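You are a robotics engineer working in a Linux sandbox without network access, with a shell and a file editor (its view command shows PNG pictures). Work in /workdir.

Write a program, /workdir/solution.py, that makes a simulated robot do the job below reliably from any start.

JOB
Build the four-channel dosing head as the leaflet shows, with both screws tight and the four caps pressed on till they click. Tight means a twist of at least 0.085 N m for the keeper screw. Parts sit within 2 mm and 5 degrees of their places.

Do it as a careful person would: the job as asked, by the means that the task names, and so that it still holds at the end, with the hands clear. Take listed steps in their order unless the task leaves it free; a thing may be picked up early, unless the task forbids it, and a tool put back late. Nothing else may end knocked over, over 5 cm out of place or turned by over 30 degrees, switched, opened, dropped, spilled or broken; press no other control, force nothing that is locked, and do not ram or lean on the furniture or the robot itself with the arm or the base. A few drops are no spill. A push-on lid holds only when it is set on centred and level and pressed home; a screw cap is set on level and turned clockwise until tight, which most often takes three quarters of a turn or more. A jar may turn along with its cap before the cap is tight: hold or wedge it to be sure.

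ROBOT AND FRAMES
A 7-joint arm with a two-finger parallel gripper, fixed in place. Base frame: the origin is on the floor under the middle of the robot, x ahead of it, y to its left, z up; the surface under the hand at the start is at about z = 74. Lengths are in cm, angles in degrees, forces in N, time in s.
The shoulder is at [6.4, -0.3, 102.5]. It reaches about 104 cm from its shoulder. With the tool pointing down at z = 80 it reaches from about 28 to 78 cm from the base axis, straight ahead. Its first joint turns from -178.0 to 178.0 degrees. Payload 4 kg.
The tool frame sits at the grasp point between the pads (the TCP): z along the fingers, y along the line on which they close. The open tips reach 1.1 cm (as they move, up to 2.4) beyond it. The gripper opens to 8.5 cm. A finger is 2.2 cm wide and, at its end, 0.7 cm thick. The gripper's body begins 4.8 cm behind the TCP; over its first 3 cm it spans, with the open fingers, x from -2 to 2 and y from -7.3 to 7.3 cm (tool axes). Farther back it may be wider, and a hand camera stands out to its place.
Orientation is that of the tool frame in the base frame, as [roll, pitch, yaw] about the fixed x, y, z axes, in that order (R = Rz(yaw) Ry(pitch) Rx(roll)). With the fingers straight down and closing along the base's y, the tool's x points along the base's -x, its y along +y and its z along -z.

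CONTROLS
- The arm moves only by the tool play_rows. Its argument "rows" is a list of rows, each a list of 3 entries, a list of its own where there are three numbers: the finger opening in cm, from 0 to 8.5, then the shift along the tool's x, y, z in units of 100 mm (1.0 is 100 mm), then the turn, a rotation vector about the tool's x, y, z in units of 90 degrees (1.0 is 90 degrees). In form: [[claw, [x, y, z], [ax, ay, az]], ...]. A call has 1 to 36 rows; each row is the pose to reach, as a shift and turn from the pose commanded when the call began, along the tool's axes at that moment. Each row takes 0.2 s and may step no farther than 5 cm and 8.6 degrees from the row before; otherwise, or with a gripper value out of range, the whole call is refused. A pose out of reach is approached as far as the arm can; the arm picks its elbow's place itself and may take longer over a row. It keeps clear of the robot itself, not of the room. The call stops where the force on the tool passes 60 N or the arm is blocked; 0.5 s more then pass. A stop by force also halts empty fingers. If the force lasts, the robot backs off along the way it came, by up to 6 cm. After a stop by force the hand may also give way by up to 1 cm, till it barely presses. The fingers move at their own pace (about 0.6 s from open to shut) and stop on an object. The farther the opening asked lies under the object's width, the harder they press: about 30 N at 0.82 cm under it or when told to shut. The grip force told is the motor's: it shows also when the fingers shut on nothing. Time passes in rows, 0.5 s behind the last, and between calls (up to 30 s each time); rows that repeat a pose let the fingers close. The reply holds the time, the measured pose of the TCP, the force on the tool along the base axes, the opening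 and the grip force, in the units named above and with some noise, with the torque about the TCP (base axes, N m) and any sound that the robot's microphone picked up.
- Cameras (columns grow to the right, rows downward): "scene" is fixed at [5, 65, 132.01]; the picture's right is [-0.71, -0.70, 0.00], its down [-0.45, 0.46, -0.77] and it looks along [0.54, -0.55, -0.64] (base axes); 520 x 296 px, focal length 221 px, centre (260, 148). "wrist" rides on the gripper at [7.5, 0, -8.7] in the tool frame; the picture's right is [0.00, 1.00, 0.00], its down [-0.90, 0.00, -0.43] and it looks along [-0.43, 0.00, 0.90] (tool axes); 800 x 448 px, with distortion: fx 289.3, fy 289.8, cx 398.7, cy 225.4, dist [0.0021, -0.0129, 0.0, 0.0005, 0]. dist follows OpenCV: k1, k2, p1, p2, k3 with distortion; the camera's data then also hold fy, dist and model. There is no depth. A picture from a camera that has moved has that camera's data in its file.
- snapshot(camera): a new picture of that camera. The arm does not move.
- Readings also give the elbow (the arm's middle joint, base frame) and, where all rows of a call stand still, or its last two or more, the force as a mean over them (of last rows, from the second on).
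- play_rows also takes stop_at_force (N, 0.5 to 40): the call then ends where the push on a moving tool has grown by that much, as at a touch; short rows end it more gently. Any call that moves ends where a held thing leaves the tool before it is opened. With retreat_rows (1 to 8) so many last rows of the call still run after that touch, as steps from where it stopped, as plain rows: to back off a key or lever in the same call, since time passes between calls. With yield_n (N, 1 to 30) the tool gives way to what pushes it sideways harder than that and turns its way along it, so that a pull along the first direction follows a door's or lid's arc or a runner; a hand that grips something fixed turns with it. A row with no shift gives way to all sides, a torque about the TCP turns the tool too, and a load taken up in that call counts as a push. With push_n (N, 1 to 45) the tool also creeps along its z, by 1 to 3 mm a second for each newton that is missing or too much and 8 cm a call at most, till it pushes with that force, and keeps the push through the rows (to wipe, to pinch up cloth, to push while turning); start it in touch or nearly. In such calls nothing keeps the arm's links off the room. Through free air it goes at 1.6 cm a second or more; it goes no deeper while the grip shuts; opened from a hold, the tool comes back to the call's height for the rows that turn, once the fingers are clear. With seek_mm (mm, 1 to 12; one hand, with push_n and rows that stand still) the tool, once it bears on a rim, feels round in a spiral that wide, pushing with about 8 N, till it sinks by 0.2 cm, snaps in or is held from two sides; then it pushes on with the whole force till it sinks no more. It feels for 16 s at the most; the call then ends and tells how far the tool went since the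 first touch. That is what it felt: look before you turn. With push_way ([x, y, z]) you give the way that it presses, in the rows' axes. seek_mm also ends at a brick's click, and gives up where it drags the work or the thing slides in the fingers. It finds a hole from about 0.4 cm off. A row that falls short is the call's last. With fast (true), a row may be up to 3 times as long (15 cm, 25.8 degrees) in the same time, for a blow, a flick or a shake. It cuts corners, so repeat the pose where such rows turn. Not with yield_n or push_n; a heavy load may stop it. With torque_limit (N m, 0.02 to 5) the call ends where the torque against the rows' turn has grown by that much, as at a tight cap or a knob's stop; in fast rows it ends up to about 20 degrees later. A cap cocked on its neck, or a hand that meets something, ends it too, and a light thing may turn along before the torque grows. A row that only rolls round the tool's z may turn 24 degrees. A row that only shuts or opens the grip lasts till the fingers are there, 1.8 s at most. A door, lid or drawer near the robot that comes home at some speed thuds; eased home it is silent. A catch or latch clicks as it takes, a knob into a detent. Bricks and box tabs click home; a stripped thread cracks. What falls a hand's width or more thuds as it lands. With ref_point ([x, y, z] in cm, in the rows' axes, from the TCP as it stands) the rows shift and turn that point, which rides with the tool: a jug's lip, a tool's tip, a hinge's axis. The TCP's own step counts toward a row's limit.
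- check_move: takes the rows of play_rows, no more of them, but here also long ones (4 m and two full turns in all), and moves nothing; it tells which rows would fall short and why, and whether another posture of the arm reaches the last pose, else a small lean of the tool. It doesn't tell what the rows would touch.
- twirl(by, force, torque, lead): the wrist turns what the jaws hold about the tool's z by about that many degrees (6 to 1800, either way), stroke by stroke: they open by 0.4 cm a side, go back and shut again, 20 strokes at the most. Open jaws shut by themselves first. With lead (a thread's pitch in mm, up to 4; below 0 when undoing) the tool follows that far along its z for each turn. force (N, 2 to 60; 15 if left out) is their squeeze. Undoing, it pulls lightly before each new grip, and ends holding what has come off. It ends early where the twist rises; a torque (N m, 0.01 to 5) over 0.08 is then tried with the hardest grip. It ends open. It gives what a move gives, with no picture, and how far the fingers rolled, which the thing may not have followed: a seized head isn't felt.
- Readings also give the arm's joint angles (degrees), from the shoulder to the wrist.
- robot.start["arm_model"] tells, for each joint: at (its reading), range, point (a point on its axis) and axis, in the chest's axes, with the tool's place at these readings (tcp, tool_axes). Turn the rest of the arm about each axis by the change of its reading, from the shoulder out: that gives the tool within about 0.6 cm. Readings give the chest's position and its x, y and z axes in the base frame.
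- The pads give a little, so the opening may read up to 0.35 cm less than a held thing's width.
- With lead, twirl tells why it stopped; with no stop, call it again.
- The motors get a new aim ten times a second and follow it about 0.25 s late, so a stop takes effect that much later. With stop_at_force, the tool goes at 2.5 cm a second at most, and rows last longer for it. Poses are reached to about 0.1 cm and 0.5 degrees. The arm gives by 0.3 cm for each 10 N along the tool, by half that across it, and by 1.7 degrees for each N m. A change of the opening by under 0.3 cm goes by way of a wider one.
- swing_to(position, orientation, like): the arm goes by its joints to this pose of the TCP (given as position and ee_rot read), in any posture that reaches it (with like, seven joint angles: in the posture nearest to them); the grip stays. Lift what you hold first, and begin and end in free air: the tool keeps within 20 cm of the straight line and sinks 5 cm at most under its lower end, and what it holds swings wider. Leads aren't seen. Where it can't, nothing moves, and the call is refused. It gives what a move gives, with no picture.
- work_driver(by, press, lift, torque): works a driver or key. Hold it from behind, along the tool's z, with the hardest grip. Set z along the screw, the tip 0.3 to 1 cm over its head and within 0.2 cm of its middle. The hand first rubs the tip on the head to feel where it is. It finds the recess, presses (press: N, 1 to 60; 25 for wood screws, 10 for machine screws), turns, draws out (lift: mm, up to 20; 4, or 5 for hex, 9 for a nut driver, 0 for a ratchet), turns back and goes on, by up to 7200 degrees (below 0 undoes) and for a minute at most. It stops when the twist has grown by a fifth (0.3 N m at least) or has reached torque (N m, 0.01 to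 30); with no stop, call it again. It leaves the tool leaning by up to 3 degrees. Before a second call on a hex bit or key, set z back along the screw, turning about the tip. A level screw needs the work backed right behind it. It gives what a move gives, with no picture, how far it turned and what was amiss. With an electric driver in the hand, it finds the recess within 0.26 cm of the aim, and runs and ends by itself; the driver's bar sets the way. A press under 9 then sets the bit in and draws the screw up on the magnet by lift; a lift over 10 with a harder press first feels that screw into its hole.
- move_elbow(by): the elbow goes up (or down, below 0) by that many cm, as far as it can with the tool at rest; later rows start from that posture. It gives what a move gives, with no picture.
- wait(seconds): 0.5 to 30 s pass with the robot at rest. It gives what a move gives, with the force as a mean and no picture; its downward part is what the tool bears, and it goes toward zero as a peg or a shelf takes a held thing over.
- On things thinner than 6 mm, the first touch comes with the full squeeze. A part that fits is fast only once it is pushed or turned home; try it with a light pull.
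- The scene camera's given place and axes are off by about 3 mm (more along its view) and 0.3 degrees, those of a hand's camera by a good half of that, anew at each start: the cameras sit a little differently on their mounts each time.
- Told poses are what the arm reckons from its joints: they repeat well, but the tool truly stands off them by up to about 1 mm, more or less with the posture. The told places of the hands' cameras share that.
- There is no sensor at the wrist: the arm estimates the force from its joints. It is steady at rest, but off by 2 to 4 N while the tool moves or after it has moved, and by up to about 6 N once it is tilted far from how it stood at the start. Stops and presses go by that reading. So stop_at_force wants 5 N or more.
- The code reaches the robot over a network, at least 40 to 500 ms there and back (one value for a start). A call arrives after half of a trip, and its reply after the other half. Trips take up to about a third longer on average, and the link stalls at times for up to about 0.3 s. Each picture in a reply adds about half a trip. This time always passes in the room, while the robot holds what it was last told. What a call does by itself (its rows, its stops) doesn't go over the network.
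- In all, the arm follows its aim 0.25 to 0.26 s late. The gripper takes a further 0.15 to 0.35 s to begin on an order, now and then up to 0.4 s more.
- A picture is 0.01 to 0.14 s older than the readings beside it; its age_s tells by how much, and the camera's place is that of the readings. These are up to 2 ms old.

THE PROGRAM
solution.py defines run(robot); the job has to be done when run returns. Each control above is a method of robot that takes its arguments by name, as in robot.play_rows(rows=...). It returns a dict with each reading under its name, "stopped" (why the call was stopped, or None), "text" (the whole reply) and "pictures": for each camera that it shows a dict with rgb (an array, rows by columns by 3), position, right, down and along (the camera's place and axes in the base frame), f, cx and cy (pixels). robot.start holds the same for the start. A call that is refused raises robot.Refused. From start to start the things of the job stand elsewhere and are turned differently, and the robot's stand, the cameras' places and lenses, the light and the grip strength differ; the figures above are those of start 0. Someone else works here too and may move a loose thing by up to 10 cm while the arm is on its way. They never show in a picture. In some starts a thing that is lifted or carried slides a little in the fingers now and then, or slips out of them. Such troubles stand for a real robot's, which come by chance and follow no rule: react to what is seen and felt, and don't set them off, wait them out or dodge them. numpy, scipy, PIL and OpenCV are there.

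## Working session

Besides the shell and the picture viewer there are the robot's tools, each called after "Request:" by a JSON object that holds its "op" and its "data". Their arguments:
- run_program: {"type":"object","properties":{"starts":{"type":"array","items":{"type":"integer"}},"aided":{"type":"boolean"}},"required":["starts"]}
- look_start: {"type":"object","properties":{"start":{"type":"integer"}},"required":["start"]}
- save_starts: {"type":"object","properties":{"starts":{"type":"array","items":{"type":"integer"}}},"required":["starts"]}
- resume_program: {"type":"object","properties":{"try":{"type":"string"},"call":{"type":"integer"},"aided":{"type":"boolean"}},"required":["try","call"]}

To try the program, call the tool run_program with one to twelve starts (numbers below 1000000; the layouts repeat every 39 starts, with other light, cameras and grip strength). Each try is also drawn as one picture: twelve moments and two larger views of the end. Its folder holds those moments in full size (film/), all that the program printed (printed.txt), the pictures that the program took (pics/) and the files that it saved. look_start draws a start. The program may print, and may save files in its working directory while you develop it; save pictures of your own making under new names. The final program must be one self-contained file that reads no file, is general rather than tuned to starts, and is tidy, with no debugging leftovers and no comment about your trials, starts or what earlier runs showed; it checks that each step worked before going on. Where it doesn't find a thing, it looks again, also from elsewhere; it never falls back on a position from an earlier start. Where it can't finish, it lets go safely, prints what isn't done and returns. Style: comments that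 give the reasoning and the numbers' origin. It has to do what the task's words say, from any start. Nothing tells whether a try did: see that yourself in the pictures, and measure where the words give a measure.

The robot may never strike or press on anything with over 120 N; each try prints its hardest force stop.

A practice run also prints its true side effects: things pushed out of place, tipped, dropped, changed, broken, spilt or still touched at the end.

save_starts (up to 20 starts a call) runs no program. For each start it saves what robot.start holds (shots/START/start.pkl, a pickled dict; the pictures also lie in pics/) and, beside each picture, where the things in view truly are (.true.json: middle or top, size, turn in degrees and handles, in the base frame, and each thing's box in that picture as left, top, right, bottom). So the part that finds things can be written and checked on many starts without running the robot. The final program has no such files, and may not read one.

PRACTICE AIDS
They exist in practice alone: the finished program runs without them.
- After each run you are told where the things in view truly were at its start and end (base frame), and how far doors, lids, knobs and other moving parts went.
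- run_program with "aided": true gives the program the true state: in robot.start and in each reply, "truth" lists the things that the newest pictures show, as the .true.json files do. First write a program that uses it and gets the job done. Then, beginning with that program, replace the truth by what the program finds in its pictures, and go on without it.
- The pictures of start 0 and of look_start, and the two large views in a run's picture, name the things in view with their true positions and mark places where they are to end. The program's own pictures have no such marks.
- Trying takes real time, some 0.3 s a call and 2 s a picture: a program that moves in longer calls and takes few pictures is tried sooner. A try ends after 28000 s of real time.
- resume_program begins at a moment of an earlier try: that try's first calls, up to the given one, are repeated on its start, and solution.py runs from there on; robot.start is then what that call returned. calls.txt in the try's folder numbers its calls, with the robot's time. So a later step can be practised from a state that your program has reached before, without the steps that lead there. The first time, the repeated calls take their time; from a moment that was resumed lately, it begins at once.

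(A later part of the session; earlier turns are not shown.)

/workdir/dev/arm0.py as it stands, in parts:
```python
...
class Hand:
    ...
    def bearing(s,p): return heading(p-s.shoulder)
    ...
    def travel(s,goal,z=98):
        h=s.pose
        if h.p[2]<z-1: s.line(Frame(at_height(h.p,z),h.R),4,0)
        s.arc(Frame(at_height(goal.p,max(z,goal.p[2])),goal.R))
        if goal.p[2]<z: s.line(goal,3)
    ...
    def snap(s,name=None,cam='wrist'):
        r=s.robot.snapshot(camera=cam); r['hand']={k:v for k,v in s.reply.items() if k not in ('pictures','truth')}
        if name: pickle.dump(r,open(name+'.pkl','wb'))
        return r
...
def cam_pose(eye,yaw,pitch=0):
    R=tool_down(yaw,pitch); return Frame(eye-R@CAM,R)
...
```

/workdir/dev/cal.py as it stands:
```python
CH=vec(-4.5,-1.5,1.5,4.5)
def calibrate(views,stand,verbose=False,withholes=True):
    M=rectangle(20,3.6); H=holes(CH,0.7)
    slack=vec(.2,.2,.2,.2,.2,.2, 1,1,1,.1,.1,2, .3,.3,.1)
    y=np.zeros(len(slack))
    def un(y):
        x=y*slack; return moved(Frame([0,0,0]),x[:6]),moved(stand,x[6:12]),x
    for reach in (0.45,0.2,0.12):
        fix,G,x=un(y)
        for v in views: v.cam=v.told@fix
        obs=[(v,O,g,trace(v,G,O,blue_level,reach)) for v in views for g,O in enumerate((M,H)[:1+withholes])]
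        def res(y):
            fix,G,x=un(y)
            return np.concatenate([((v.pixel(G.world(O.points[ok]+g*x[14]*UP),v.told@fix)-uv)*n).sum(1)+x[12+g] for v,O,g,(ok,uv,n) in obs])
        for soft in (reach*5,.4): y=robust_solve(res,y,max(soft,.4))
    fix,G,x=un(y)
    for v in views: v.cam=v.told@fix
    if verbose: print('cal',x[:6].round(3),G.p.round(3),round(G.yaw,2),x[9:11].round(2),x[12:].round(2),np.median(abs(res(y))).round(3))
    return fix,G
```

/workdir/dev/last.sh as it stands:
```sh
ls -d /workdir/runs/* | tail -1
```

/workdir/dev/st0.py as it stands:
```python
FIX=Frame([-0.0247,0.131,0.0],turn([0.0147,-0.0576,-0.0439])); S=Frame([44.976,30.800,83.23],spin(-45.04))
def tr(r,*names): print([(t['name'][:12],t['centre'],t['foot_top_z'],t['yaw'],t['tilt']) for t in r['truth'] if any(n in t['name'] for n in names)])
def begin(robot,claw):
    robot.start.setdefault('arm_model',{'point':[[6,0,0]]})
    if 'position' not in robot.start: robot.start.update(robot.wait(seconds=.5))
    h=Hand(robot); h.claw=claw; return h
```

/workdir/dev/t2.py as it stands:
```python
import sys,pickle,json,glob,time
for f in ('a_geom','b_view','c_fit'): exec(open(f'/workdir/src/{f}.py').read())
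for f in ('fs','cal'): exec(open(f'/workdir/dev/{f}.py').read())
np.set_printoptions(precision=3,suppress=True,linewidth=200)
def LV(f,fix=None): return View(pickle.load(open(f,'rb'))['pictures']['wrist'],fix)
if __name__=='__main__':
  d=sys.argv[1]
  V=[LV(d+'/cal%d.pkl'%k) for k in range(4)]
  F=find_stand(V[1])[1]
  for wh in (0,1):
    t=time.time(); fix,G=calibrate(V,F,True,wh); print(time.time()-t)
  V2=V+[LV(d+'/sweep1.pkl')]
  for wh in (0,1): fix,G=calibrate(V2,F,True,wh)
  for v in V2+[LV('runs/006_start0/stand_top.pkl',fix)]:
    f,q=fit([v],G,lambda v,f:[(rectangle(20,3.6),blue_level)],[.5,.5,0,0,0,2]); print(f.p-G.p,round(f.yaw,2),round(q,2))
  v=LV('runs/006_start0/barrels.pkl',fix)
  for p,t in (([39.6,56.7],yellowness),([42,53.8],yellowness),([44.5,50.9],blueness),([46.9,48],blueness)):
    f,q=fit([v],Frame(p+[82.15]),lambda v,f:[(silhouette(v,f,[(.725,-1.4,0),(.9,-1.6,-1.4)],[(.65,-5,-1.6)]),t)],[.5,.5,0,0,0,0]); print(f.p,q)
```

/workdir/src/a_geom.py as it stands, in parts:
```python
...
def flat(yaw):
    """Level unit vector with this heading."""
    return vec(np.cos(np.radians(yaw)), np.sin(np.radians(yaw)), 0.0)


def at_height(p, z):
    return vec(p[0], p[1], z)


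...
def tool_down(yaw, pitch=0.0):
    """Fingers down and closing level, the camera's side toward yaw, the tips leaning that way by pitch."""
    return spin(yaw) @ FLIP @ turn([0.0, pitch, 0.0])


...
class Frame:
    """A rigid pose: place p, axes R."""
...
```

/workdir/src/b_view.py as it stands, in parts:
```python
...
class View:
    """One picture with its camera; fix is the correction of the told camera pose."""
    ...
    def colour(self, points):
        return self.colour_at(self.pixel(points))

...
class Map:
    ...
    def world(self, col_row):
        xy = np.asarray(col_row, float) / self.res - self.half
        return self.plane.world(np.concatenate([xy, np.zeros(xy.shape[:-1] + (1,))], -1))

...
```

```bash
cd /workdir; cat $(sh dev/last.sh)/printed.txt | cut -c1-330
```

```text
[65.64492828 18.56578389 80.8       ] 1.0
   land [[-0.02, -0.01, 0.01]] [0.12 0.16 0.1 ]
pre t 308.9 [65.66, 18.58, 81.99] [-180.0, -0.2, -38.1] F [0.3, 0.2, 3.1] T [-0.06, 0.13, 0.24] gap 3.04 0.1
grip t 310.6 [65.67, 18.58, 82.0] [-180.0, -0.2, -37.6] F [0.1, 0.1, 2.8] T [0.18, 0.06, 0.18] gap 1.48 29.8
tip [-2.95826406e-02  7.84095011e-16  7.58994298e+00] [ 0.05875222 -0.08702555  7.58904997] 0.5952380952380952
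   land [[0.07, -0.02, 0.06], [-0.05, 0.02, 0.04], [0.07, 0.05, -0.04], [-0.04, -0.05, -0.02]] [-0.07 -0.07  0.26]
over t 328.8 [43.97, 31.9, 92.81] [180.0, -0.1, -45.4] F [-0.7, 0.6, 0.0] T [-0.11, -0.31, 0.3] gap 1.48 30.2
[('narrow plung', [43.9, 32.0, 89.4], [85.2, 93.7], -46.0, 1)]
mid t 332.4 [43.96, 31.88, 91.61] [180.0, -0.1, -45.4] F [-0.4, 0.1, -0.1] T [-0.1, -0.11, 0.48] gap 1.48 29.9
   > stopped in row 20: FORCE; 
in t 337.4 [43.93, 31.84, 87.19] [180.0, -0.1, -45.4] F [-0.7, 2.8, 0.6] T [-0.41, -0.11, 0.58] gap 1.48 29.9
[('narrow plung', [43.8, 31.9, 83.8], [79.6, 88.0], -46.0, 0)]
[68.6526534  16.26259824 80.8       ] 1.0
   land [[0.03, -0.14, 0.0], [0.01, 0.09, 0.0], [0.01, -0.05, 0.05]] [-0.   0.   0.2]
pre t 354.2 [68.64, 16.31, 81.95] [-180.0, 0.0, -38.2] F [1.5, 1.7, -0.4] T [-0.31, 0.15, 0.34] gap 2.96 0.1
grip t 356.1 [68.64, 16.31, 81.98] [-180.0, 0.0, -38.2] F [1.1, 1.7, -0.2] T [-0.43, 0.12, 0.33] gap 1.48 29.8
tip [3.92574043e-02 7.83773951e-16 7.55000000e+00] [ 0.02765045 -0.06485417  7.54966087] 0.6341463414634146
   land [[0.04, 0.04, 0.07], [-0.03, -0.07, -0.07], [0.02, -0.03, -0.03], [-0.03, 0.08, 0.04]] [ 0.35  0.21 -0.24]
over t 374.4 [46.01, 29.73, 92.71] [179.9, -0.4, -45.0] F [0.1, 1.3, 0.1] T [-0.15, -0.03, 0.26] gap 1.48 29.8
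[('narrow plung', [45.9, 29.8, 89.4], [85.1, 93.6], -45.0, 1)]
mid t 378.0 [46.04, 29.79, 91.53] [179.9, -0.4, -44.9] F [0.2, 0.0, 2.4] T [-0.07, -0.18, 0.22] gap 1.48 30.1
   > stopped in row 19: FORCE; 
in t 382.8 [46.0, 29.75, 87.22] [179.9, -0.4, -45.0] F [0.1, 0.5, 1.7] T [0.01, -0.12, 0.13] gap 1.48 30.5
[('narrow plung', [43.8, 31.9, 83.8], [79.6, 88.0], -46.0, 0), ('narrow plung', [45.9, 29.8, 83.8], [79.6, 88.0], -45.0, 0)]
[71.64785976 13.96329664 80.8       ] 0.8863636363636364
   land [[-0.04, -0.01, 0.04], [0.01, 0.04, 0.04], [-0.07, 0.0, -0.04]] [ 0.24 -0.18 -0.  ]
pre t 400.0 [71.72, 13.97, 82.04] [179.7, 0.0, -38.0] F [0.5, 1.6, 0.9] T [-0.31, 0.16, 0.45] gap 2.96 0.0
grip t 401.8 [71.73, 13.97, 82.07] [179.7, 0.0, -38.0] F [0.4, 1.3, 1.1] T [-0.28, 0.13, 0.27] gap 1.48 30.0
tip [-0.05272028 -0.03351017  7.64015548] [ 0.01055143 -0.05087602  7.63972821] 0.5333333333333333
   land [[-0.02, -0.11, -0.03], [0.06, 0.04, -0.04], [-0.02, -0.03, 0.06], [0.02, 0.0, -0.07]] [-0.07 -0.07  0.26]
over t 420.6 [41.83, 33.94, 92.91] [179.7, 0.1, -45.3] F [0.6, 0.0, -0.6] T [-0.08, 0.03, 0.44] gap 1.48 29.1
[('wide plunger', [41.7, 34.0, 89.5], [85.3, 93.7], -45.0, 1), ('narrow plung', [43.8, 31.9, 83.8], [79.6, 88.0], -46.0, 0), ('narrow plung', [45.9, 29.8, 83.8], [79.6, 88.0], -45.0, 0)]
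mid t 424.2 [41.84, 33.87, 91.67] [179.7, 0.0, -45.3] F [1.2, -0.3, -0.7] T [0.07, 0.17, 0.44] gap 1.48 29.8
   > stopped in row 20: FORCE; 
in t 429.2 [41.83, 33.86, 87.23] [179.7, 0.1, -45.3] F [-0.4, -0.3, 2.2] T [-0.14, -0.18, 0.13] gap 1.48 29.7
[('wide plunger', [41.7, 34.0, 83.8], [79.6, 88.0], -45.0, 0), ('narrow plung', [43.8, 31.9, 83.8], [79.6, 88.0], -46.0, 0), ('narrow plung', [45.9, 29.8, 83.8], [79.6, 88.0], -45.0, 0)]
[74.63477835 11.59356746 80.8       ] 0.8604651162790697
   land [[-0.02, 0.02, -0.09]] [-0.25 -0.32 -0.3 ]
pre t 443.6 [74.67, 11.57, 82.09] [180.0, 0.4, -37.7] F [-0.7, -2.5, 1.3] T [0.33, -0.1, 0.16] gap 2.96 0.0
grip t 445.6 [74.7, 11.55, 82.0] [-180.0, 0.3, -37.7] F [-1.1, -2.0, 1.2] T [0.18, -0.22, 0.38] gap 1.48 30.1
tip [ 1.14065818e-02 -7.82707232e-16  7.69010777e+00] [ 6.85978011e-03 -6.37765182e-02  7.68982011e+00] 0.5333333333333333
   land [[-0.06, -0.03, 0.06], [0.06, 0.06, -0.05], [-0.07, -0.03, 0.02], [-0.0, 0.0, 0.02]] [0.14 0.14 0.26]
over t 465.5 [48.17, 27.6, 92.87] [-180.0, 0.2, -45.0] F [-0.8, 0.6, 0.7] T [0.05, -0.23, 0.14] gap 1.48 30.0
[('wide plunger', [41.7, 34.0, 83.8], [79.6, 88.0], -45.0, 0), ('narrow plung', [43.8, 31.9, 83.8], [79.6, 88.0], -46.0, 0), ('narrow plung', [45.9, 29.8, 83.8], [79.6, 88.0], -45.0, 0), ('wide plunger', [48.0, 27.7, 89.5], [85.3, 93.7], -46.0, 1)]
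mid t 469.1 [48.16, 27.62, 91.67] [-180.0, 0.2, -45.0] F [-1.3, 0.1, 1.1] T [-0.03, -0.44, 0.06] gap 1.48 29.6
   > stopped in row 20: FORCE; 
in t 474.2 [48.13, 27.58, 87.21] [-180.0, 0.2, -45.0] F [-0.2, -0.2, 2.6] T [-0.09, -0.03, 0.13] gap 1.48 29.8
[('wide plunger', [41.7, 34.0, 83.8], [79.6, 88.0], -45.0, 0), ('narrow plung', [43.8, 31.9, 83.8], [79.6, 88.0], -46.0, 0), ('narrow plung', [45.9, 29.8, 83.8], [79.6, 88.0], -45.0, 0), ('wide plunger', [48.0, 27.7, 83.8], [79.6, 88.0], -46.0, 0)]
[33.00853592 21.69780985 76.2       ] -27.416425130293714 0.7741935483870968
   land [[0.01, 0.02, 0.04]] [ 0.08 -0.27  0.28]
pre t 487.2 [33.01, 21.68, 77.56] [179.8, 0.2, -27.7] F [-0.1, -1.1, -0.3] T [0.1, -0.09, 0.32] gap 4.48 0.1
grip t 489.1 [33.01, 21.69, 77.58] [179.8, 0.2, -27.7] F [-0.1, -0.9, -0.1] T [0.18, -0.13, 0.45] gap 2.4 29.9
   land [[-0.08, 0.03, -0.03], [-0.03, -0.01, -0.02], [-0.02, -0.01, 0.01]] [ 0.21  0.07 -0.14]
over t 502.5 [45.0, 30.81, 92.25] [179.9, -0.2, -44.9] F [0.4, 0.6, 0.3] T [0.02, -0.07, 0.33] gap 2.4 29.5
[('drive bar', [44.8, 31.0, 90.4], [89.8, 90.9], -45.0, 0), ('barrel holde', [43.3, 52.3, 76.5], [74.0, 79.0], -50.0, 0)]
   > stopped in row 9: FORCE; 
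mid t 505.4 [45.06, 30.73, 91.84] [180.0, 0.0, -45.0] F [3.1, -0.8, 1.6] T [-0.09, 0.1, 0.21] gap 2.4 29.7
   > stopped in row 6: FORCE; 
in t 507.4 [45.07, 30.67, 91.71] [180.0, -0.2, -45.0] F [2.8, -1.0, -1.3] T [-0.17, -0.08, 0.2] gap 2.4 29.7
[('narrow plung', [43.8, 31.9, 83.8], [79.6, 88.0], -46.0, 0), ('drive bar', [44.9, 30.8, 89.8], [89.1, 90.5], -45.0, 1), ('barrel holde', [43.3, 52.3, 76.5], [74.0, 79.0], -50.0, 0)]
[('wide plunger', [41.7, 34.0, 83.8], [79.6, 88.0], -46.0, 0), ('narrow plung', [43.8, 31.9, 83.8], [79.6, 88.0], -47.0, 0), ('narrow plung', [46.0, 29.7, 83.8], [79.6, 88.0], -45.0, 0), ('wide plunger', [48.1, 27.6, 83.8], [79.6, 88.0], -46.0, 0), ('drive bar', [44.9, 30.8, 86.6], [86.1, 87.1], -45.0, 0), ('barrel holde', [43.3
[63.87868007 28.80159981 75.5       ] 1.0
   land [[0.08, 0.02, 0.13], [-0.04, -0.02, -0.02], [0.05, 0.02, -0.02]] [ 0.21 -0.35 -0.  ]
pre t 523.4 [63.84, 28.79, 76.72] [179.6, 0.1, -45.0] F [-0.3, 0.7, 0.4] T [-0.21, -0.14, 0.18] gap 2.96 0.0
grip t 525.3 [63.84, 28.79, 76.74] [179.6, 0.0, -45.0] F [-0.4, 0.4, 0.4] T [-0.11, -0.09, 0.26] gap 1.6 30.7
   land [[0.03, -0.05, 0.05], [-0.07, 0.04, -0.02], [0.01, -0.03, 0.02]] [ 0.   -0.    0.06]
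over t 539.3 [41.78, 34.03, 91.1] [179.6, 0.1, -45.1] F [-0.5, 1.7, -0.6] T [-0.2, -0.09, 0.34] gap 1.6 30.3
[('retaining ca', [41.6, 34.1, 89.1], [88.4, 89.9], 117.0, 0), ('retaining ca', [43.4, 13.7, 74.7], [74.0, 75.5], 46.0, 0)]
   > stopped in row 14: FORCE; 
touch t 543.0 [41.84, 34.0, 90.54] [179.6, 0.1, -45.1] F [0.2, 1.1, 0.4] T [-0.4, 0.14, 0.28] gap 1.6 29.8
[('retaining ca', [41.7, 34.1, 88.6], [87.8, 89.3], 117.0, 0), ('retaining ca', [43.4, 13.7, 74.7], [74.0, 75.5], 46.0, 0)]
   > heard: snap
press t 548.7 [41.85, 33.99, 89.59] [179.8, 0.2, -45.1] F [-1.9, -0.3, 18.2] T [-0.54, 0.11, 0.26] gap 1.6 29.8
[('retaining ca', [41.7, 34.1, 87.9], [87.1, 88.6], 117.0, 1), ('retaining ca', [43.4, 13.7, 74.7], [74.0, 75.5], 46.0, 0)]
[('retaining ca', [41.7, 34.0, 87.9], [87.1, 88.6], 117.0, 0), ('retaining ca', [43.4, 13.7, 74.7], [74.0, 75.5], 46.0, 0)]
[43.53924156 13.60137612 75.5       ] 1.0
   land [[-0.03, 0.09, 0.03], [0.04, -0.05, 0.03], [0.02, 0.0, 0.01]] [ 0.07  0.21 -0.  ]
pre t 566.4 [43.51, 13.6, 76.69] [-179.9, -0.2, -45.0] F [0.5, 0.2, 1.9] T [0.02, -0.07, 0.37] gap 3.0 0.0
grip t 568.2 [43.55, 13.65, 76.75] [-179.9, -0.2, -45.0] F [0.6, -0.1, 1.9] T [0.14, -0.06, 0.29] gap 1.6 29.5
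   land [[0.08, -0.03, 0.01], [0.03, -0.04, -0.01], [-0.02, 0.01, 0.02]] [-0.   -0.28  0.06]
over t 581.8 [43.93, 31.86, 91.07] [179.9, 0.0, -45.1] F [-0.2, -0.7, 1.3] T [0.05, -0.06, 0.34] gap 1.6 29.5
[('retaining ca', [41.7, 34.0, 87.9], [87.1, 88.6], 117.0, 0), ('retaining ca', [43.8, 31.9, 89.1], [88.3, 89.8], 46.0, 1)]
   > stopped in row 12: FORCE; 
touch t 585.2 [44.01, 31.88, 90.51] [179.9, 0.0, -45.1] F [-1.1, 0.0, 0.6] T [0.08, -0.29, 0.14] gap 1.6 29.7
[('retaining ca', [41.7, 34.0, 87.9], [87.1, 88.6], 117.0, 0), ('retaining ca', [43.9, 32.0, 88.5], [87.8, 89.3], 46.0, 0)]
[('retaining ca', [41.7, 34.0, 87.9], [87.1, 88.6], 117.0, 0), ('retaining ca', [43.9, 32.0, 88.0], [87.2, 88.7], 47.0, 0)]
   > heard: snap
   > stopped in row 28: FORCE; 
ftouch t 597.2 [43.92, 31.91, 91.06] [179.9, 0.0, -45.1] F [-1.3, -0.5, 2.1] T [0.2, -0.16, 0.3] gap 0.0 19.9
   > stopped in row 19: FORCE; 
press t 601.6 [43.96, 31.91, 91.03] [179.9, 0.0, -45.2] F [-1.3, -1.2, 3.3] T [-0.07, -0.01, 0.33] gap 0.0 19.9
[('retaining ca', [43.9, 31.9, 87.9], [87.1, 88.6], 47.0, 0)]
```

```bash
cd /workdir; df -h . | tail -1; ls runs/015_start0/pics | head -5; cat runs/015_start0/pics/$(ls runs/015_start0/pics | grep json | head -3 | tail -1) | head -c 700; echo; cat > dev/e10.py <<'E'
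def run(robot):
    h=Hand(robot); T={}
    def note(r):
        for t in r['truth']: T[(t['name'],tuple(t['centre']))]=t
        return r
    note(robot.start)
    for k,b in enumerate((40,-10)):
        h.travel(cam_pose(at_height(h.shoulder+60*flat(b),116),b,5),106); r=note(h.snap())
    c=np.array([t['centre'] for t in T.values() if t['name']=='head stand'][0])
    b=h.bearing(c)
    for r,pitch,offs in ((62,24,(-36,-12,12,36)),(52,12,(24,0,-24)),(42,5,(-45,0,45))):
        for o in offs:
            h.travel(cam_pose(at_height(h.shoulder+r*flat(b+o),114),b+o,pitch),95); note(h.snap())
    for k,dy in enumerate((-135,-45,45,135)):
        h.travel(Frame(at_height(c,94),tool_down(b+dy)),94); note(h.snap())
    note(h.snap(cam='scene'))
    pickle.dump(list(T.values()),open('truth.pkl','wb'))
E
cat src/a_geom.py src/b_view.py src/c_fit.py dev/arm0.py dev/cal.py dev/st0.py dev/e10.py > solution.py
```

```text
/dev/vda        252G  1.7G   80G   3% /
245_wrist.json
245_wrist.png
251_wrist.json
251_wrist.png
255_wrist.json
{"position": [64.03, 19.45, 105.62], "right": [-0.6178, -0.7863, -0.0006], "down": [-0.7085, 0.5564, 0.4341], "along": [-0.341, 0.2686, -0.9009], "f": 289.3, "cx": 398.7, "cy": 225.4, "fy": 289.8, "dist": [0.0021, -0.0129, 0.0, 0.0005, 0], "model": "radial", "age_s": 0.023}
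```

Request:
{"op": "run_program", "data": {"starts": [0,1,2,3,4,5], "aided": true}}

```text
start 0: the program ran to its end; ended at 53 s after 34 calls; force stops 0; side effects: none; picture: runs/016_start0/film.png
truly, at the start (base frame, cm): wide syringe barrel middle [44.5, 50.9, 78.2], turned -50.0 degrees; wide plunger middle [71.5, 13.9, 78.6], turned -38.0 degrees; narrow syringe barrel middle [39.6, 56.7, 78.2], turned -50.0 degrees; narrow plunger middle [65.5, 18.6, 78.6], turned -38.0 degrees; narrow syringe barrel middle [42.0, 53.8, 78.2], turned -50.0 degrees; narrow plunger middle [68.5, 16.3, 78.6], turned -38.0 degrees; wide syringe barrel middle [46.9, 48.0, 78.2], turned -50.0 degrees; wide plunger middle [74.5, 11.6, 78.6], turned -38.0 degrees; keeper plate middle [22.4, 40.4, 74.3], turned -44.0 degrees; drive bar middle [32.7, 21.7, 75.7], turned -27.0 degrees; retaining cap middle [55.6, -1.2, 74.7], turned -174.0 degrees; retaining cap middle [52.3, 5.4, 74.7], turned 97.0 degrees; retaining cap middle [63.7, 28.9, 74.7], turned 117.0 degrees; retaining cap middle [43.4, 13.7, 74.7], turned 46.0 degrees; keeper screw middle [50.7, 42.1, 75.0], turned 21.0 degrees; head stand middle [44.9, 30.8, 81.8], turned -45.0 degrees
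truly, at the end (base frame, cm): wide syringe barrel middle [44.5, 50.9, 78.2], turned -50.0 degrees; wide plunger middle [71.5, 13.9, 78.6], turned -38.0 degrees; narrow syringe barrel middle [39.6, 56.7, 78.2], turned -50.0 degrees; narrow plunger middle [65.5, 18.6, 78.6], turned -38.0 degrees; narrow syringe barrel middle [42.0, 53.8, 78.2], turned -50.0 degrees; narrow plunger middle [68.5, 16.3, 78.6], turned -38.0 degrees; wide syringe barrel middle [46.9, 48.0, 78.2], turned -50.0 degrees; wide plunger middle [74.5, 11.6, 78.6], turned -38.0 degrees; keeper plate middle [22.4, 40.4, 74.3], turned -44.0 degrees; drive bar middle [32.7, 21.7, 75.7], turned -27.0 degrees; retaining cap middle [55.6, -1.2, 74.7], turned -174.0 degrees; retaining cap middle [52.3, 5.4, 74.7], turned 97.0 degrees; retaining cap middle [63.7, 28.9, 74.7], turned 117.0 degrees; retaining cap middle [43.4, 13.7, 74.7], turned 46.0 degrees; keeper screw middle [50.7, 42.1, 75.0], turned 21.0 degrees; head stand middle [44.9, 30.8, 81.8], turned -45.0 degrees

start 1: the program crashed; ended at 10 s after 5 calls; force stops 0; side effects: none; picture: runs/016_start1/film.png
truly, at the start (base frame, cm): wide syringe barrel middle [31.1, 69.1, 78.2], turned -55.0 degrees; wide plunger middle [65.0, 31.1, 78.6], turned -44.0 degrees; narrow syringe barrel middle [26.7, 75.3, 78.2], turned -55.0 degrees; narrow plunger middle [59.5, 36.4, 78.6], turned -44.0 degrees; narrow syringe barrel middle [28.9, 72.2, 78.2], turned -55.0 degrees; narrow plunger middle [62.3, 33.8, 78.6], turned -44.0 degrees; wide syringe barrel middle [33.2, 66.0, 78.2], turned -55.0 degrees; keeper plate middle [17.7, 54.4, 74.6], turned -151.0 degrees; drive bar middle [27.8, 33.9, 75.7], turned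 -65.0 degrees; retaining cap middle [46.9, 12.3, 74.7], turned -111.0 degrees; retaining cap middle [44.8, 51.0, 74.7], turned -33.0 degrees; retaining cap middle [39.9, 22.4, 74.7], turned 46.0 degrees; retaining cap middle [51.9, 40.2, 74.7], turned 178.0 degrees; keeper screw middle [51.5, 54.7, 75.0], turned -37.0 degrees; keeper screw middle [40.7, 54.9, 75.0], turned 89.0 degrees; green hex driver middle [51.2, 25.8, 79.7], turned 45.0 degrees
truly, at the end (base frame, cm): wide syringe barrel middle [31.1, 69.1, 78.2], turned -55.0 degrees; wide plunger middle [65.0, 31.1, 78.6], turned -44.0 degrees; narrow syringe barrel middle [26.7, 75.3, 78.2], turned -55.0 degrees; narrow plunger middle [59.5, 36.4, 78.6], turned -44.0 degrees; narrow syringe barrel middle [28.9, 72.2, 78.2], turned -55.0 degrees; narrow plunger middle [62.3, 33.8, 78.6], turned -44.0 degrees; wide syringe barrel middle [33.2, 66.0, 78.2], turned -55.0 degrees; wide plunger middle [67.8, 28.5, 78.6], turned -44.0 degrees; keeper plate middle [17.7, 54.4, 74.6], turned -151.0 degrees; drive bar middle [27.8, 33.9, 75.7], turned -65.0 degrees; retaining cap middle [46.9, 12.3, 74.7], turned -111.0 degrees; retaining cap middle [44.8, 51.0, 74.7], turned -33.0 degrees; retaining cap middle [39.9, 22.4, 74.7], turned 46.0 degrees; retaining cap middle [51.9, 40.2, 74.7], turned 178.0 degrees; keeper screw middle [51.5, 54.7, 75.0], turned -37.0 degrees; keeper screw middle [40.7, 54.9, 75.0], turned 89.0 degrees
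Traceback (most recent call last):
  File "solution.py", line 457, in run
    c=np.array([t['centre'] for t in T.values() if t['name']=='head stand'][0])
               ~~~~~~~~~~~~~~~~~~~~~~~~~~~~~~~~~~~~~~~~~~~~~~~~~~~~~~~~~~~~^^^
IndexError: list index out of range

start 2: the program crashed; ended at 13 s after 5 calls; force stops 0; side effects: none; picture: runs/016_start2/film.png
truly, at the start (base frame, cm): wide syringe barrel middle [66.2, 18.8, 78.2], turned -80.0 degrees; wide plunger middle [61.4, -27.1, 78.6], turned -96.0 degrees; narrow syringe barrel middle [64.9, 26.3, 78.2], turned -80.0 degrees; narrow plunger middle [62.1, -19.5, 78.6], turned -96.0 degrees; narrow syringe barrel middle [65.6, 22.6, 78.2], turned -80.0 degrees; narrow plunger middle [61.7, -23.3, 78.6], turned -96.0 degrees; wide syringe barrel middle [66.8, 15.1, 78.2], turned -80.0 degrees; keeper plate middle [42.5, 27.9, 74.3], turned 103.0 degrees; drive bar middle [40.1, 5.7, 75.7], turned -88.0 degrees; retaining cap middle [70.4, -22.2, 74.7], turned 71.0 degrees; retaining cap middle [74.1, -27.6, 74.7], turned -79.0 degrees; retaining cap middle [58.7, -39.4, 74.7], turned -51.0 degrees; retaining cap middle [38.7, -15.1, 74.7], turned 59.0 degrees; keeper screw middle [53.2, -18.4, 75.0], turned 21.0 degrees; green hex driver middle [46.4, -22.8, 79.7], turned 2.0 degrees; screw holder middle [46.4, -18.8, 75.7], turned -88.0 degrees
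truly, at the end (base frame, cm): wide syringe barrel middle [66.2, 18.8, 78.2], turned -80.0 degrees; wide plunger middle [61.4, -27.1, 78.6], turned -96.0 degrees; narrow syringe barrel middle [64.9, 26.3, 78.2], turned -80.0 degrees; narrow plunger middle [62.1, -19.5, 78.6], turned -96.0 degrees; narrow syringe barrel middle [65.6, 22.6, 78.2], turned -80.0 degrees; narrow plunger middle [61.7, -23.3, 78.6], turned -96.0 degrees; wide syringe barrel middle [66.8, 15.1, 78.2], turned -80.0 degrees; wide plunger middle [61.0, -30.9, 78.6], turned -96.0 degrees; keeper plate middle [42.5, 27.9, 74.3], turned 103.0 degrees; drive bar middle [40.1, 5.7, 75.7], turned -88.0 degrees; retaining cap middle [70.4, -22.2, 74.7], turned 71.0 degrees; retaining cap middle [74.1, -27.6, 74.7], turned -79.0 degrees; retaining cap middle [58.7, -39.4, 74.7], turned -51.0 degrees; retaining cap middle [38.7, -15.1, 74.7], turned 59.0 degrees; keeper screw middle [53.2, -18.4, 75.0], turned 21.0 degrees; keeper screw middle [68.5, -38.4, 75.0], turned 96.0 degrees
Traceback (most recent call last):
  File "solution.py", line 457, in run
    c=np.array([t['centre'] for t in T.values() if t['name']=='head stand'][0])
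               ~~~~~~~~~~~~~~~~~~~~~~~~~~~~~~~~~~~~~~~~~~~~~~~~~~~~~~~~~~~~^^^
IndexError: list index out of range

start 3: the program crashed; ended at 9 s after 4 calls; force stops 0; side effects: none; picture: runs/016_start3/film.png
truly, at the start (base frame, cm): wide syringe barrel middle [57.8, 15.6, 78.2], turned -110.0 degrees; wide plunger middle [60.1, -27.4, 78.6], turned -89.0 degrees; narrow syringe barrel middle [60.4, 22.7, 78.2], turned -110.0 degrees; narrow plunger middle [60.0, -19.8, 78.6], turned -89.0 degrees; narrow syringe barrel middle [59.1, 19.2, 78.2], turned -110.0 degrees; narrow plunger middle [60.0, -23.6, 78.6], turned -89.0 degrees; wide syringe barrel middle [56.6, 12.0, 78.2], turned -110.0 degrees; wide plunger middle [60.1, -31.2, 78.6], turned -89.0 degrees; keeper plate middle [42.6, 20.4, 75.2], turned 132.0 degrees; drive bar middle [35.1, -18.0, 75.7], turned -94.0 degrees; retaining cap middle [50.8, -44.0, 74.7], turned 104.0 degrees; retaining cap middle [29.5, -1.5, 74.7], turned 53.0 degrees; retaining cap middle [50.9, -49.4, 74.7], turned 75.0 degrees; retaining cap middle [56.2, -40.1, 74.7], turned -166.0 degrees; keeper screw middle [42.6, -26.0, 75.0], turned -40.0 degrees; keeper screw middle [62.2, -10.1, 75.0], turned 159.0 degrees
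truly, at the end (base frame, cm): wide syringe barrel middle [57.8, 15.6, 78.2], turned -110.0 degrees; wide plunger middle [60.1, -27.4, 78.6], turned -89.0 degrees; narrow syringe barrel middle [60.4, 22.7, 78.2], turned -110.0 degrees; narrow plunger middle [60.0, -19.8, 78.6], turned -89.0 degrees; narrow syringe barrel middle [59.1, 19.2, 78.2], turned -110.0 degrees; narrow plunger middle [60.0, -23.6, 78.6], turned -89.0 degrees; wide syringe barrel middle [56.6, 12.0, 78.2], turned -110.0 degrees; wide plunger middle [60.1, -31.2, 78.6], turned -89.0 degrees; keeper plate middle [42.6, 20.4, 75.2], turned 132.0 degrees; drive bar middle [35.1, -18.0, 75.7], turned -94.0 degrees; retaining cap middle [50.8, -44.0, 74.7], turned 104.0 degrees; retaining cap middle [29.5, -1.5, 74.7], turned 53.0 degrees; retaining cap middle [50.9, -49.4, 74.7], turned 75.0 degrees; retaining cap middle [56.2, -40.1, 74.7], turned -166.0 degrees; keeper screw middle [42.6, -26.0, 75.0], turned -40.0 degrees; keeper screw middle [62.2, -10.1, 75.0], turned 159.0 degrees
Traceback (most recent call last):
  File "solution.py", line 457, in run
    c=np.array([t['centre'] for t in T.values() if t['name']=='head stand'][0])
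               ~~~~~~~~~~~~~~~~~~~~~~~~~~~~~~~~~~~~~~~~~~~~~~~~~~~~~~~~~~~~^^^
IndexError: list index out of range

start 4: the program crashed; ended at 10 s after 4 calls; force stops 0; side effects: none; picture: runs/016_start4/film.png
truly, at the start (base frame, cm): wide syringe barrel middle [37.9, 57.8, 78.2], turned -66.0 degrees; wide plunger middle [69.9, 21.5, 78.6], turned -42.0 degrees; narrow syringe barrel middle [34.8, 64.7, 78.2], turned -66.0 degrees; narrow plunger middle [64.3, 26.6, 78.6], turned -42.0 degrees; narrow syringe barrel middle [36.4, 61.2, 78.2], turned -66.0 degrees; narrow plunger middle [67.1, 24.0, 78.6], turned -42.0 degrees; wide syringe barrel middle [39.4, 54.3, 78.2], turned -66.0 degrees; wide plunger middle [72.7, 18.9, 78.6], turned -42.0 degrees; keeper plate middle [20.4, 43.9, 74.3], turned -78.0 degrees; drive bar middle [41.4, 25.8, 75.7], turned -53.0 degrees; retaining cap middle [71.5, 6.1, 74.7], turned 126.0 degrees; retaining cap middle [73.4, 35.9, 74.7], turned 79.0 degrees; retaining cap middle [53.8, 5.9, 74.7], turned -173.0 degrees; retaining cap middle [61.8, 43.3, 74.7], turned -144.0 degrees; keeper screw middle [52.0, 44.6, 75.0], turned 86.0 degrees; green hex driver middle [62.7, 13.5, 79.7], turned 55.0 degrees
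truly, at the end (base frame, cm): wide syringe barrel middle [37.9, 57.8, 78.2], turned -66.0 degrees; wide plunger middle [69.9, 21.5, 78.6], turned -42.0 degrees; narrow syringe barrel middle [34.8, 64.7, 78.2], turned -66.0 degrees; narrow plunger middle [64.3, 26.6, 78.6], turned -42.0 degrees; narrow syringe barrel middle [36.4, 61.2, 78.2], turned -66.0 degrees; narrow plunger middle [67.1, 24.0, 78.6], turned -42.0 degrees; wide syringe barrel middle [39.4, 54.3, 78.2], turned -66.0 degrees; wide plunger middle [72.7, 18.9, 78.6], turned -42.0 degrees; keeper plate middle [20.4, 43.9, 74.3], turned -78.0 degrees; drive bar middle [41.4, 25.8, 75.7], turned -53.0 degrees; retaining cap middle [71.5, 6.1, 74.7], turned 126.0 degrees; retaining cap middle [73.4, 35.9, 74.7], turned 79.0 degrees; retaining cap middle [53.8, 5.9, 74.7], turned -173.0 degrees; retaining cap middle [61.8, 43.3, 74.7], turned -144.0 degrees; keeper screw middle [52.0, 44.6, 75.0], turned 86.0 degrees; keeper screw middle [60.0, 37.2, 75.0], turned -106.0 degrees
Traceback (most recent call last):
  File "solution.py", line 457, in run
    c=np.array([t['centre'] for t in T.values() if t['name']=='head stand'][0])
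               ~~~~~~~~~~~~~~~~~~~~~~~~~~~~~~~~~~~~~~~~~~~~~~~~~~~~~~~~~~~~^^^
IndexError: list index out of range

start 5: the program crashed; ended at 34 s after 37 calls; force stops 0; side effects: none; picture: runs/016_start5/film.png
truly, at the start (base frame, cm): wide syringe barrel middle [34.8, 61.5, 78.2], turned -70.0 degrees; wide plunger middle [70.7, 29.7, 78.6], turned -45.0 degrees; narrow syringe barrel middle [32.1, 68.6, 78.2], turned -70.0 degrees; narrow plunger middle [65.3, 35.0, 78.6], turned -45.0 degrees; narrow syringe barrel middle [33.5, 65.1, 78.2], turned -70.0 degrees; narrow plunger middle [68.0, 32.3, 78.6], turned -45.0 degrees; wide syringe barrel middle [36.1, 57.9, 78.2], turned -70.0 degrees; keeper plate middle [27.3, 43.7, 75.0], turned 46.0 degrees; drive bar middle [33.5, 27.9, 75.7], turned -42.0 degrees; retaining cap middle [35.1, 19.2, 74.7], turned -44.0 degrees; retaining cap middle [59.2, 10.2, 74.7], turned -173.0 degrees; green hex driver middle [52.9, 13.0, 79.7], turned 36.0 degrees; screw holder middle [50.6, 16.3, 75.7], turned -54.0 degrees
truly, at the end (base frame, cm): wide syringe barrel middle [34.8, 61.5, 78.2], turned -70.0 degrees; wide plunger middle [70.7, 29.7, 78.6], turned -45.0 degrees; narrow syringe barrel middle [32.1, 68.6, 78.2], turned -70.0 degrees; narrow plunger middle [65.3, 35.0, 78.6], turned -45.0 degrees; narrow syringe barrel middle [33.5, 65.1, 78.2], turned -70.0 degrees; narrow plunger middle [68.0, 32.3, 78.6], turned -45.0 degrees; wide syringe barrel middle [36.1, 57.9, 78.2], turned -70.0 degrees; keeper plate middle [27.3, 43.7, 75.0], turned 46.0 degrees; drive bar middle [33.5, 27.9, 75.7], turned -42.0 degrees; retaining cap middle [75.5, 17.4, 74.7], turned 76.0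 degrees; retaining cap middle [35.1, 19.2, 74.7], turned -44.0 degrees; retaining cap middle [69.6, 20.0, 74.7], turned 66.0 degrees; retaining cap middle [59.2, 10.2, 74.7], turned -173.0 degrees; keeper screw middle [66.7, 17.5, 75.0], turned 0.0 degrees; green hex driver middle [52.9, 13.0, 79.7], turned 36.0 degrees; screw holder middle [50.6, 16.3, 75.7], turned -54.0 degrees
as far as the arm can: row 1 (row 1: joint 6, 7 at its end (1 is at the shoulder); short by 1.0 cm and 7.0 degrees)
   > out of reach, approached as far as the arm can: row 1 (row 1: joint 6, 7 at its end (1 is at the shoulder); short by 1.0 cm and 7.0 degrees)
   > out of reach, approached as far as the arm can: row 1 (row 1: joint 6, 7 at its end (1 is at the shoulder); short by 1.0 cm and 7.0 degrees)
   > out of reach, approached as far as the arm can: row 1 (row 1: joint 6, 7 at its end (1 is at the shoulder); short by 1.0 cm and 7.0 degrees)
   > out of reach, approached as far as the arm can: row 1 (row 1: joint 6, 7 at its end (1 is at the shoulder); short by 1.0 cm and 7.0 degrees)
   > out of reach, approached as far as the arm can: row 1 (row 1: joint 6, 7 at its end (1 is at the shoulder); short by 1.0 cm and 7.0 degrees)
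   > out of reach, approached as far as the arm can: row 1 (row 1: joint 6, 7 at its end (1 is at the shoulder); short by 1.0 cm and 7.0 degrees)
   > out of reach, approached as far as the arm can: row 1 (row 1: joint 6, 7 at its end (1 is at the shoulder); short by 1.0 cm and 7.0 degrees)
   > out of reach, approached as far as the arm can: row 1 (row 1: joint 6, 7 at its end (1 is at the shoulder); short by 1.0 cm and 7.0 degrees)
   > out of reach, approached as far as the arm can: row 1 (row 1: joint 6, 7 at its end (1 is at the shoulder); short by 1.0 cm and 7.0 degrees)
   > out of reach, approached as far as the arm can: row 1 (row 1: joint 6, 7 at its end (1 is at the shoulder); short by 1.0 cm and 7.0 degrees)
   > out of reach, approached as far as the arm can: row 1 (row 1: joint 6, 7 at its end (1 is at the shoulder); short by 1.0 cm and 7.0 degrees)
   > out of reach, approached as far as the arm can: row 1 (row 1: joint 6, 7 at its end (1 is at the shoulder); short by 1.0 cm and 7.0 degrees)
   > out of reach, approached as far as the arm can: row 1 (row 1: joint 6, 7 at its end (1 is at the shoulder); short by 1.6 cm and 7.0 degrees)
Traceback (most recent call last):
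  File "solution.py", line 457, in run
    c=np.array([t['centre'] for t in T.values() if t['name']=='head stand'][0])
               ~~~~~~~~~~~~~~~~~~~~~~~~~~~~~~~~~~~~~~~~~~~~~~~~~~~~~~~~~~~~^^^
IndexError: list index out of range
```

```bash
cd /workdir; ls runs | tail -8
```

```text
014_start0
015_start0
016_start0
016_start1
016_start2
016_start3
016_start4
016_start5
```

```bash
cd /workdir; for d in runs/016*; do stat -c '%n %y' $d/solution.py $d/printed.txt $d/film.png | awk '{printf "%s %s  ", $1, substr($3,1,8)}'; echo; done; python - <<'E'
import pickle,numpy as np
for s in range(39):
    r=pickle.load(open(f'shots/{s}/start.pkl','rb'))
    if s<14: print(s,r['position'],r['ee_rot'],r['joint angles'],r['chest position'],np.round(r['chest axes'][0],2))
A=np.array([pickle.load(open(f'shots/{s}/start.pkl','rb'))['joint angles'] for s in range(39)]); print(A.min(0),A.max(0))
A=np.array([pickle.load(open(f'shots/{s}/start.pkl','rb'))['position'] for s in range(39)]); print(A.min(0),A.max(0))
A=np.array([pickle.load(open(f'shots/{s}/start.pkl','rb'))['chest position'] for s in range(39)]); print(A.min(0),A.max(0))
print(r['arm_model'])
E
head -3 runs/016_start5/printed.txt | cut -c1-300
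```

```text
runs/016_start0/solution.py 13:06:11  runs/016_start0/printed.txt 13:06:12  runs/016_start0/film.png 00:00:00  
runs/016_start1/solution.py 13:05:49  runs/016_start1/printed.txt 13:05:59  runs/016_start1/film.png 00:00:00  
runs/016_start2/solution.py 13:05:50  runs/016_start2/printed.txt 13:06:01  runs/016_start2/film.png 00:00:00  
runs/016_start3/solution.py 13:05:49  runs/016_start3/printed.txt 13:05:59  runs/016_start3/film.png 00:00:00  
runs/016_start4/solution.py 13:05:49  runs/016_start4/printed.txt 13:05:59  runs/016_start4/film.png 00:00:00  
runs/016_start5/solution.py 13:06:11  runs/016_start5/printed.txt 13:06:44  runs/016_start5/film.png 00:00:00  
0 [28.86, 30.64, 111.0] [179.9, 0.1, 180.0] [51.3, 9.4, -2.2, 84.4, 0.4, 86.2, 126.5] [-0.0, 0.01, 102.49] [1. 0. 0.]
1 [45.37, 7.61, 103.24] [-180.0, 0.0, -180.0] [-32.7, 25.5, -64.1, 91.8, 23.4, 77.5, 145.6] [0.02, -0.0, 102.47] [1. 0. 0.]
2 [43.17, -12.39, 106.83] [180.0, 0.0, 180.0] [14.3, 12.8, 41.9, 90.6, -8.7, 79.8, -151.6] [-0.0, 0.01, 102.48] [1. 0. 0.]
3 [42.15, 12.53, 111.9] [-180.0, 0.1, 180.0] [-23.2, 16.5, -57.3, 81.5, 13.8, 89.4, 146.8] [0.01, 0.01, 102.47] [1. 0. 0.]
4 [40.82, 21.15, 111.33] [180.0, 0.0, 179.9] [14.3, 14.3, -22.6, 78.7, 5.4, 88.1, 143.5] [0.01, -0.0, 102.49] [1. 0. 0.]
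5 [45.99, -1.62, 107.0] [-180.0, 0.1, -180.0] [124.4, -42.5, 80.8, 89.5, 42.2, 96.4, 139.1] [-0.01, -0.01, 102.49] [1. 0. 0.]
6 [47.11, 27.19, 102.34] [180.0, 0.0, 179.9] [23.4, 27.3, -16.2, 76.1, 7.5, 77.5, 140.4] [-0.01, -0.0, 102.49] [1. 0. 0.]
7 [42.13, 18.53, 105.97] [-180.0, 0.1, 179.8] [1.2, 16.6, -34.6, 87.6, 9.6, 78.7, 143.2] [0.02, -0.02, 102.47] [1. 0. 0.]
8 [42.92, 16.62, 105.11] [180.0, 0.1, 179.9] [-1.8, 16.8, -34.7, 89.0, 9.7, 77.2, 146.1] [0.02, -0.0, 102.49] [1. 0. 0.]
9 [18.77, 41.93, 101.82] [-180.0, 0.0, 180.0] [72.1, 19.3, -1.1, 88.2, 0.4, 72.6, 106.8] [0.01, 0.02, 102.47] [1. 0. 0.]
10 [53.65, 8.4, 101.23] [180.0, 0.0, 179.9] [-20.9, 35.6, -55.2, 78.5, 28.9, 80.6, 146.2] [0.01, -0.01, 102.48] [1. 0. 0.]
11 [42.61, -2.73, 110.61] [179.9, 0.1, -179.9] [56.9, 31.7, 102.6, 89.3, -31.3, 97.2, -136.5] [0.0, 0.0, 102.49] [1. 0. 0.]
12 [44.81, 10.27, 112.27] [179.9, 0.1, 179.9] [-28.4, 22.8, -66.2, 77.5, 20.7, 92.6, 144.9] [-0.01, -0.01, 102.46] [1. 0. 0.]
13 [40.81, -12.34, 109.77] [-180.0, 0.0, -179.9] [8.2, 7.9, 32.9, 89.5, -4.3, 83.9, -155.0] [-0.01, 0.01, 102.47] [1. 0. 0.]
[ -54.2  -51.2  -89.3   75.3  -31.3   71.2 -159.1] [133.9  45.6 102.6  92.5  52.   99.5 148.6]
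[  5.12 -32.82 101.23] [ 53.65  45.67 112.27]
[-2.0000e-02 -3.0000e-02  1.0246e+02] [3.000e-02 2.000e-02 1.025e+02]
{'at': [60.3, 16.58, -2.99, 83.11, 0.89, 80.36, 116.74], 'range': [[-175.0, 175.0], [-126.0, 126.0], [-175.0, 175.0], [2.0, 145.0], [-175.0, 175.0], [-117.0, 117.0], [-175.0, 175.0]], 'point': [[6.0, 0.0, -12.84], [6.47, -0.27, 0.0], [10.0, 4.63, 20.16], [12.4, 10.14, 40.34], [21.06, 28.78, 36.85], [25.74, 38.12, 35.07], [25.72, 38.12, 18.32]], 'axis': [[0.0, 0.0, 1.0], [-0.8686, 0.4955, 0.0], [-0.1414, -0.2479, -0.9584], [-0.8922, 0.4514, 0.0149], [-0.4428, -0.8808, 0.1679], [-0.8935, 0.4491, -0.0004], [-0.0001, 0.0006, 1.0]], 'slides': [False, False, False, False, False, False, False], 'tcp': [25.72, 38.11, 4.12], 'tool_axes': [[-1.0, -0.0009, -0.0001], [-0.0009, 1.0, -0.0006], [0.0001, -0.0006, -1.0]]}
   > out of reach, approached as far as the arm can: row 10 (row 10: joint 6, 7 at its end (1 is at the shoulder); short by 1.1 cm and 8.0 degrees)
   > out of reach, approached as far as the arm can: row 1 (row 1: joint 6, 7 at its end (1 is at the shoulder); short by 1.0 cm and 7.0 degrees)
   > out of reach, approached as far as the arm can: row 1 (row 1: joint 6, 7 at its end (1 is at the shoulder); short by 1.0 cm and 7.0 degrees)
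```

```bash
cd /workdir; cat > /tmp/a.py <<'E'
import sys; sys.path.insert(0,'dev')
from t2 import *
exec(open('dev/st0.py').read())
out=[]
for f in ('runs/008_start0/survey1.pkl','runs/015_start0/cap_look0.pkl','runs/015_start0/cap_held0.pkl'):
    r=pickle.load(open(f,'rb')); v=View(r['pictures']['wrist'],FIX); h=r['hand']
    H=Frame(h['position'],Rotation.from_euler('xyz',h['ee_rot'],degrees=True).as_matrix())
    res=50; ys=np.arange(-8*res,8*res)/res; zs=np.arange(3*res,-6*res,-1)/res
    P=np.stack(np.broadcast_arrays(1.1,ys[None,:],zs[:,None]),-1)
    im=(np.clip(v.colour(H.world(P))/255,0,1)**.5*255).astype(np.uint8)[:,:,::-1].copy()
    for y in range(-7,8): im[::5,int((y+8)*res)]=(0,255,0) if y else (255,0,255)
    for z in range(-5,3): im[int((3-z)*res),::5]=(0,255,0) if z else (255,0,255)
    out.append(im); print(h['finger_gap'])
sc=[cv2.resize(cv2.imread(f'shots/{s}/pics/000_scene.png')[0:150,200:420],None,fx=3,fy=3,interpolation=cv2.INTER_CUBIC) for s in (0,9,6)]
cv2.imwrite('v/a.png',np.hstack([np.vstack(out),np.vstack(sc)]))
E
python /tmp/a.py
```

```text
8.52
2.96
1.6
```

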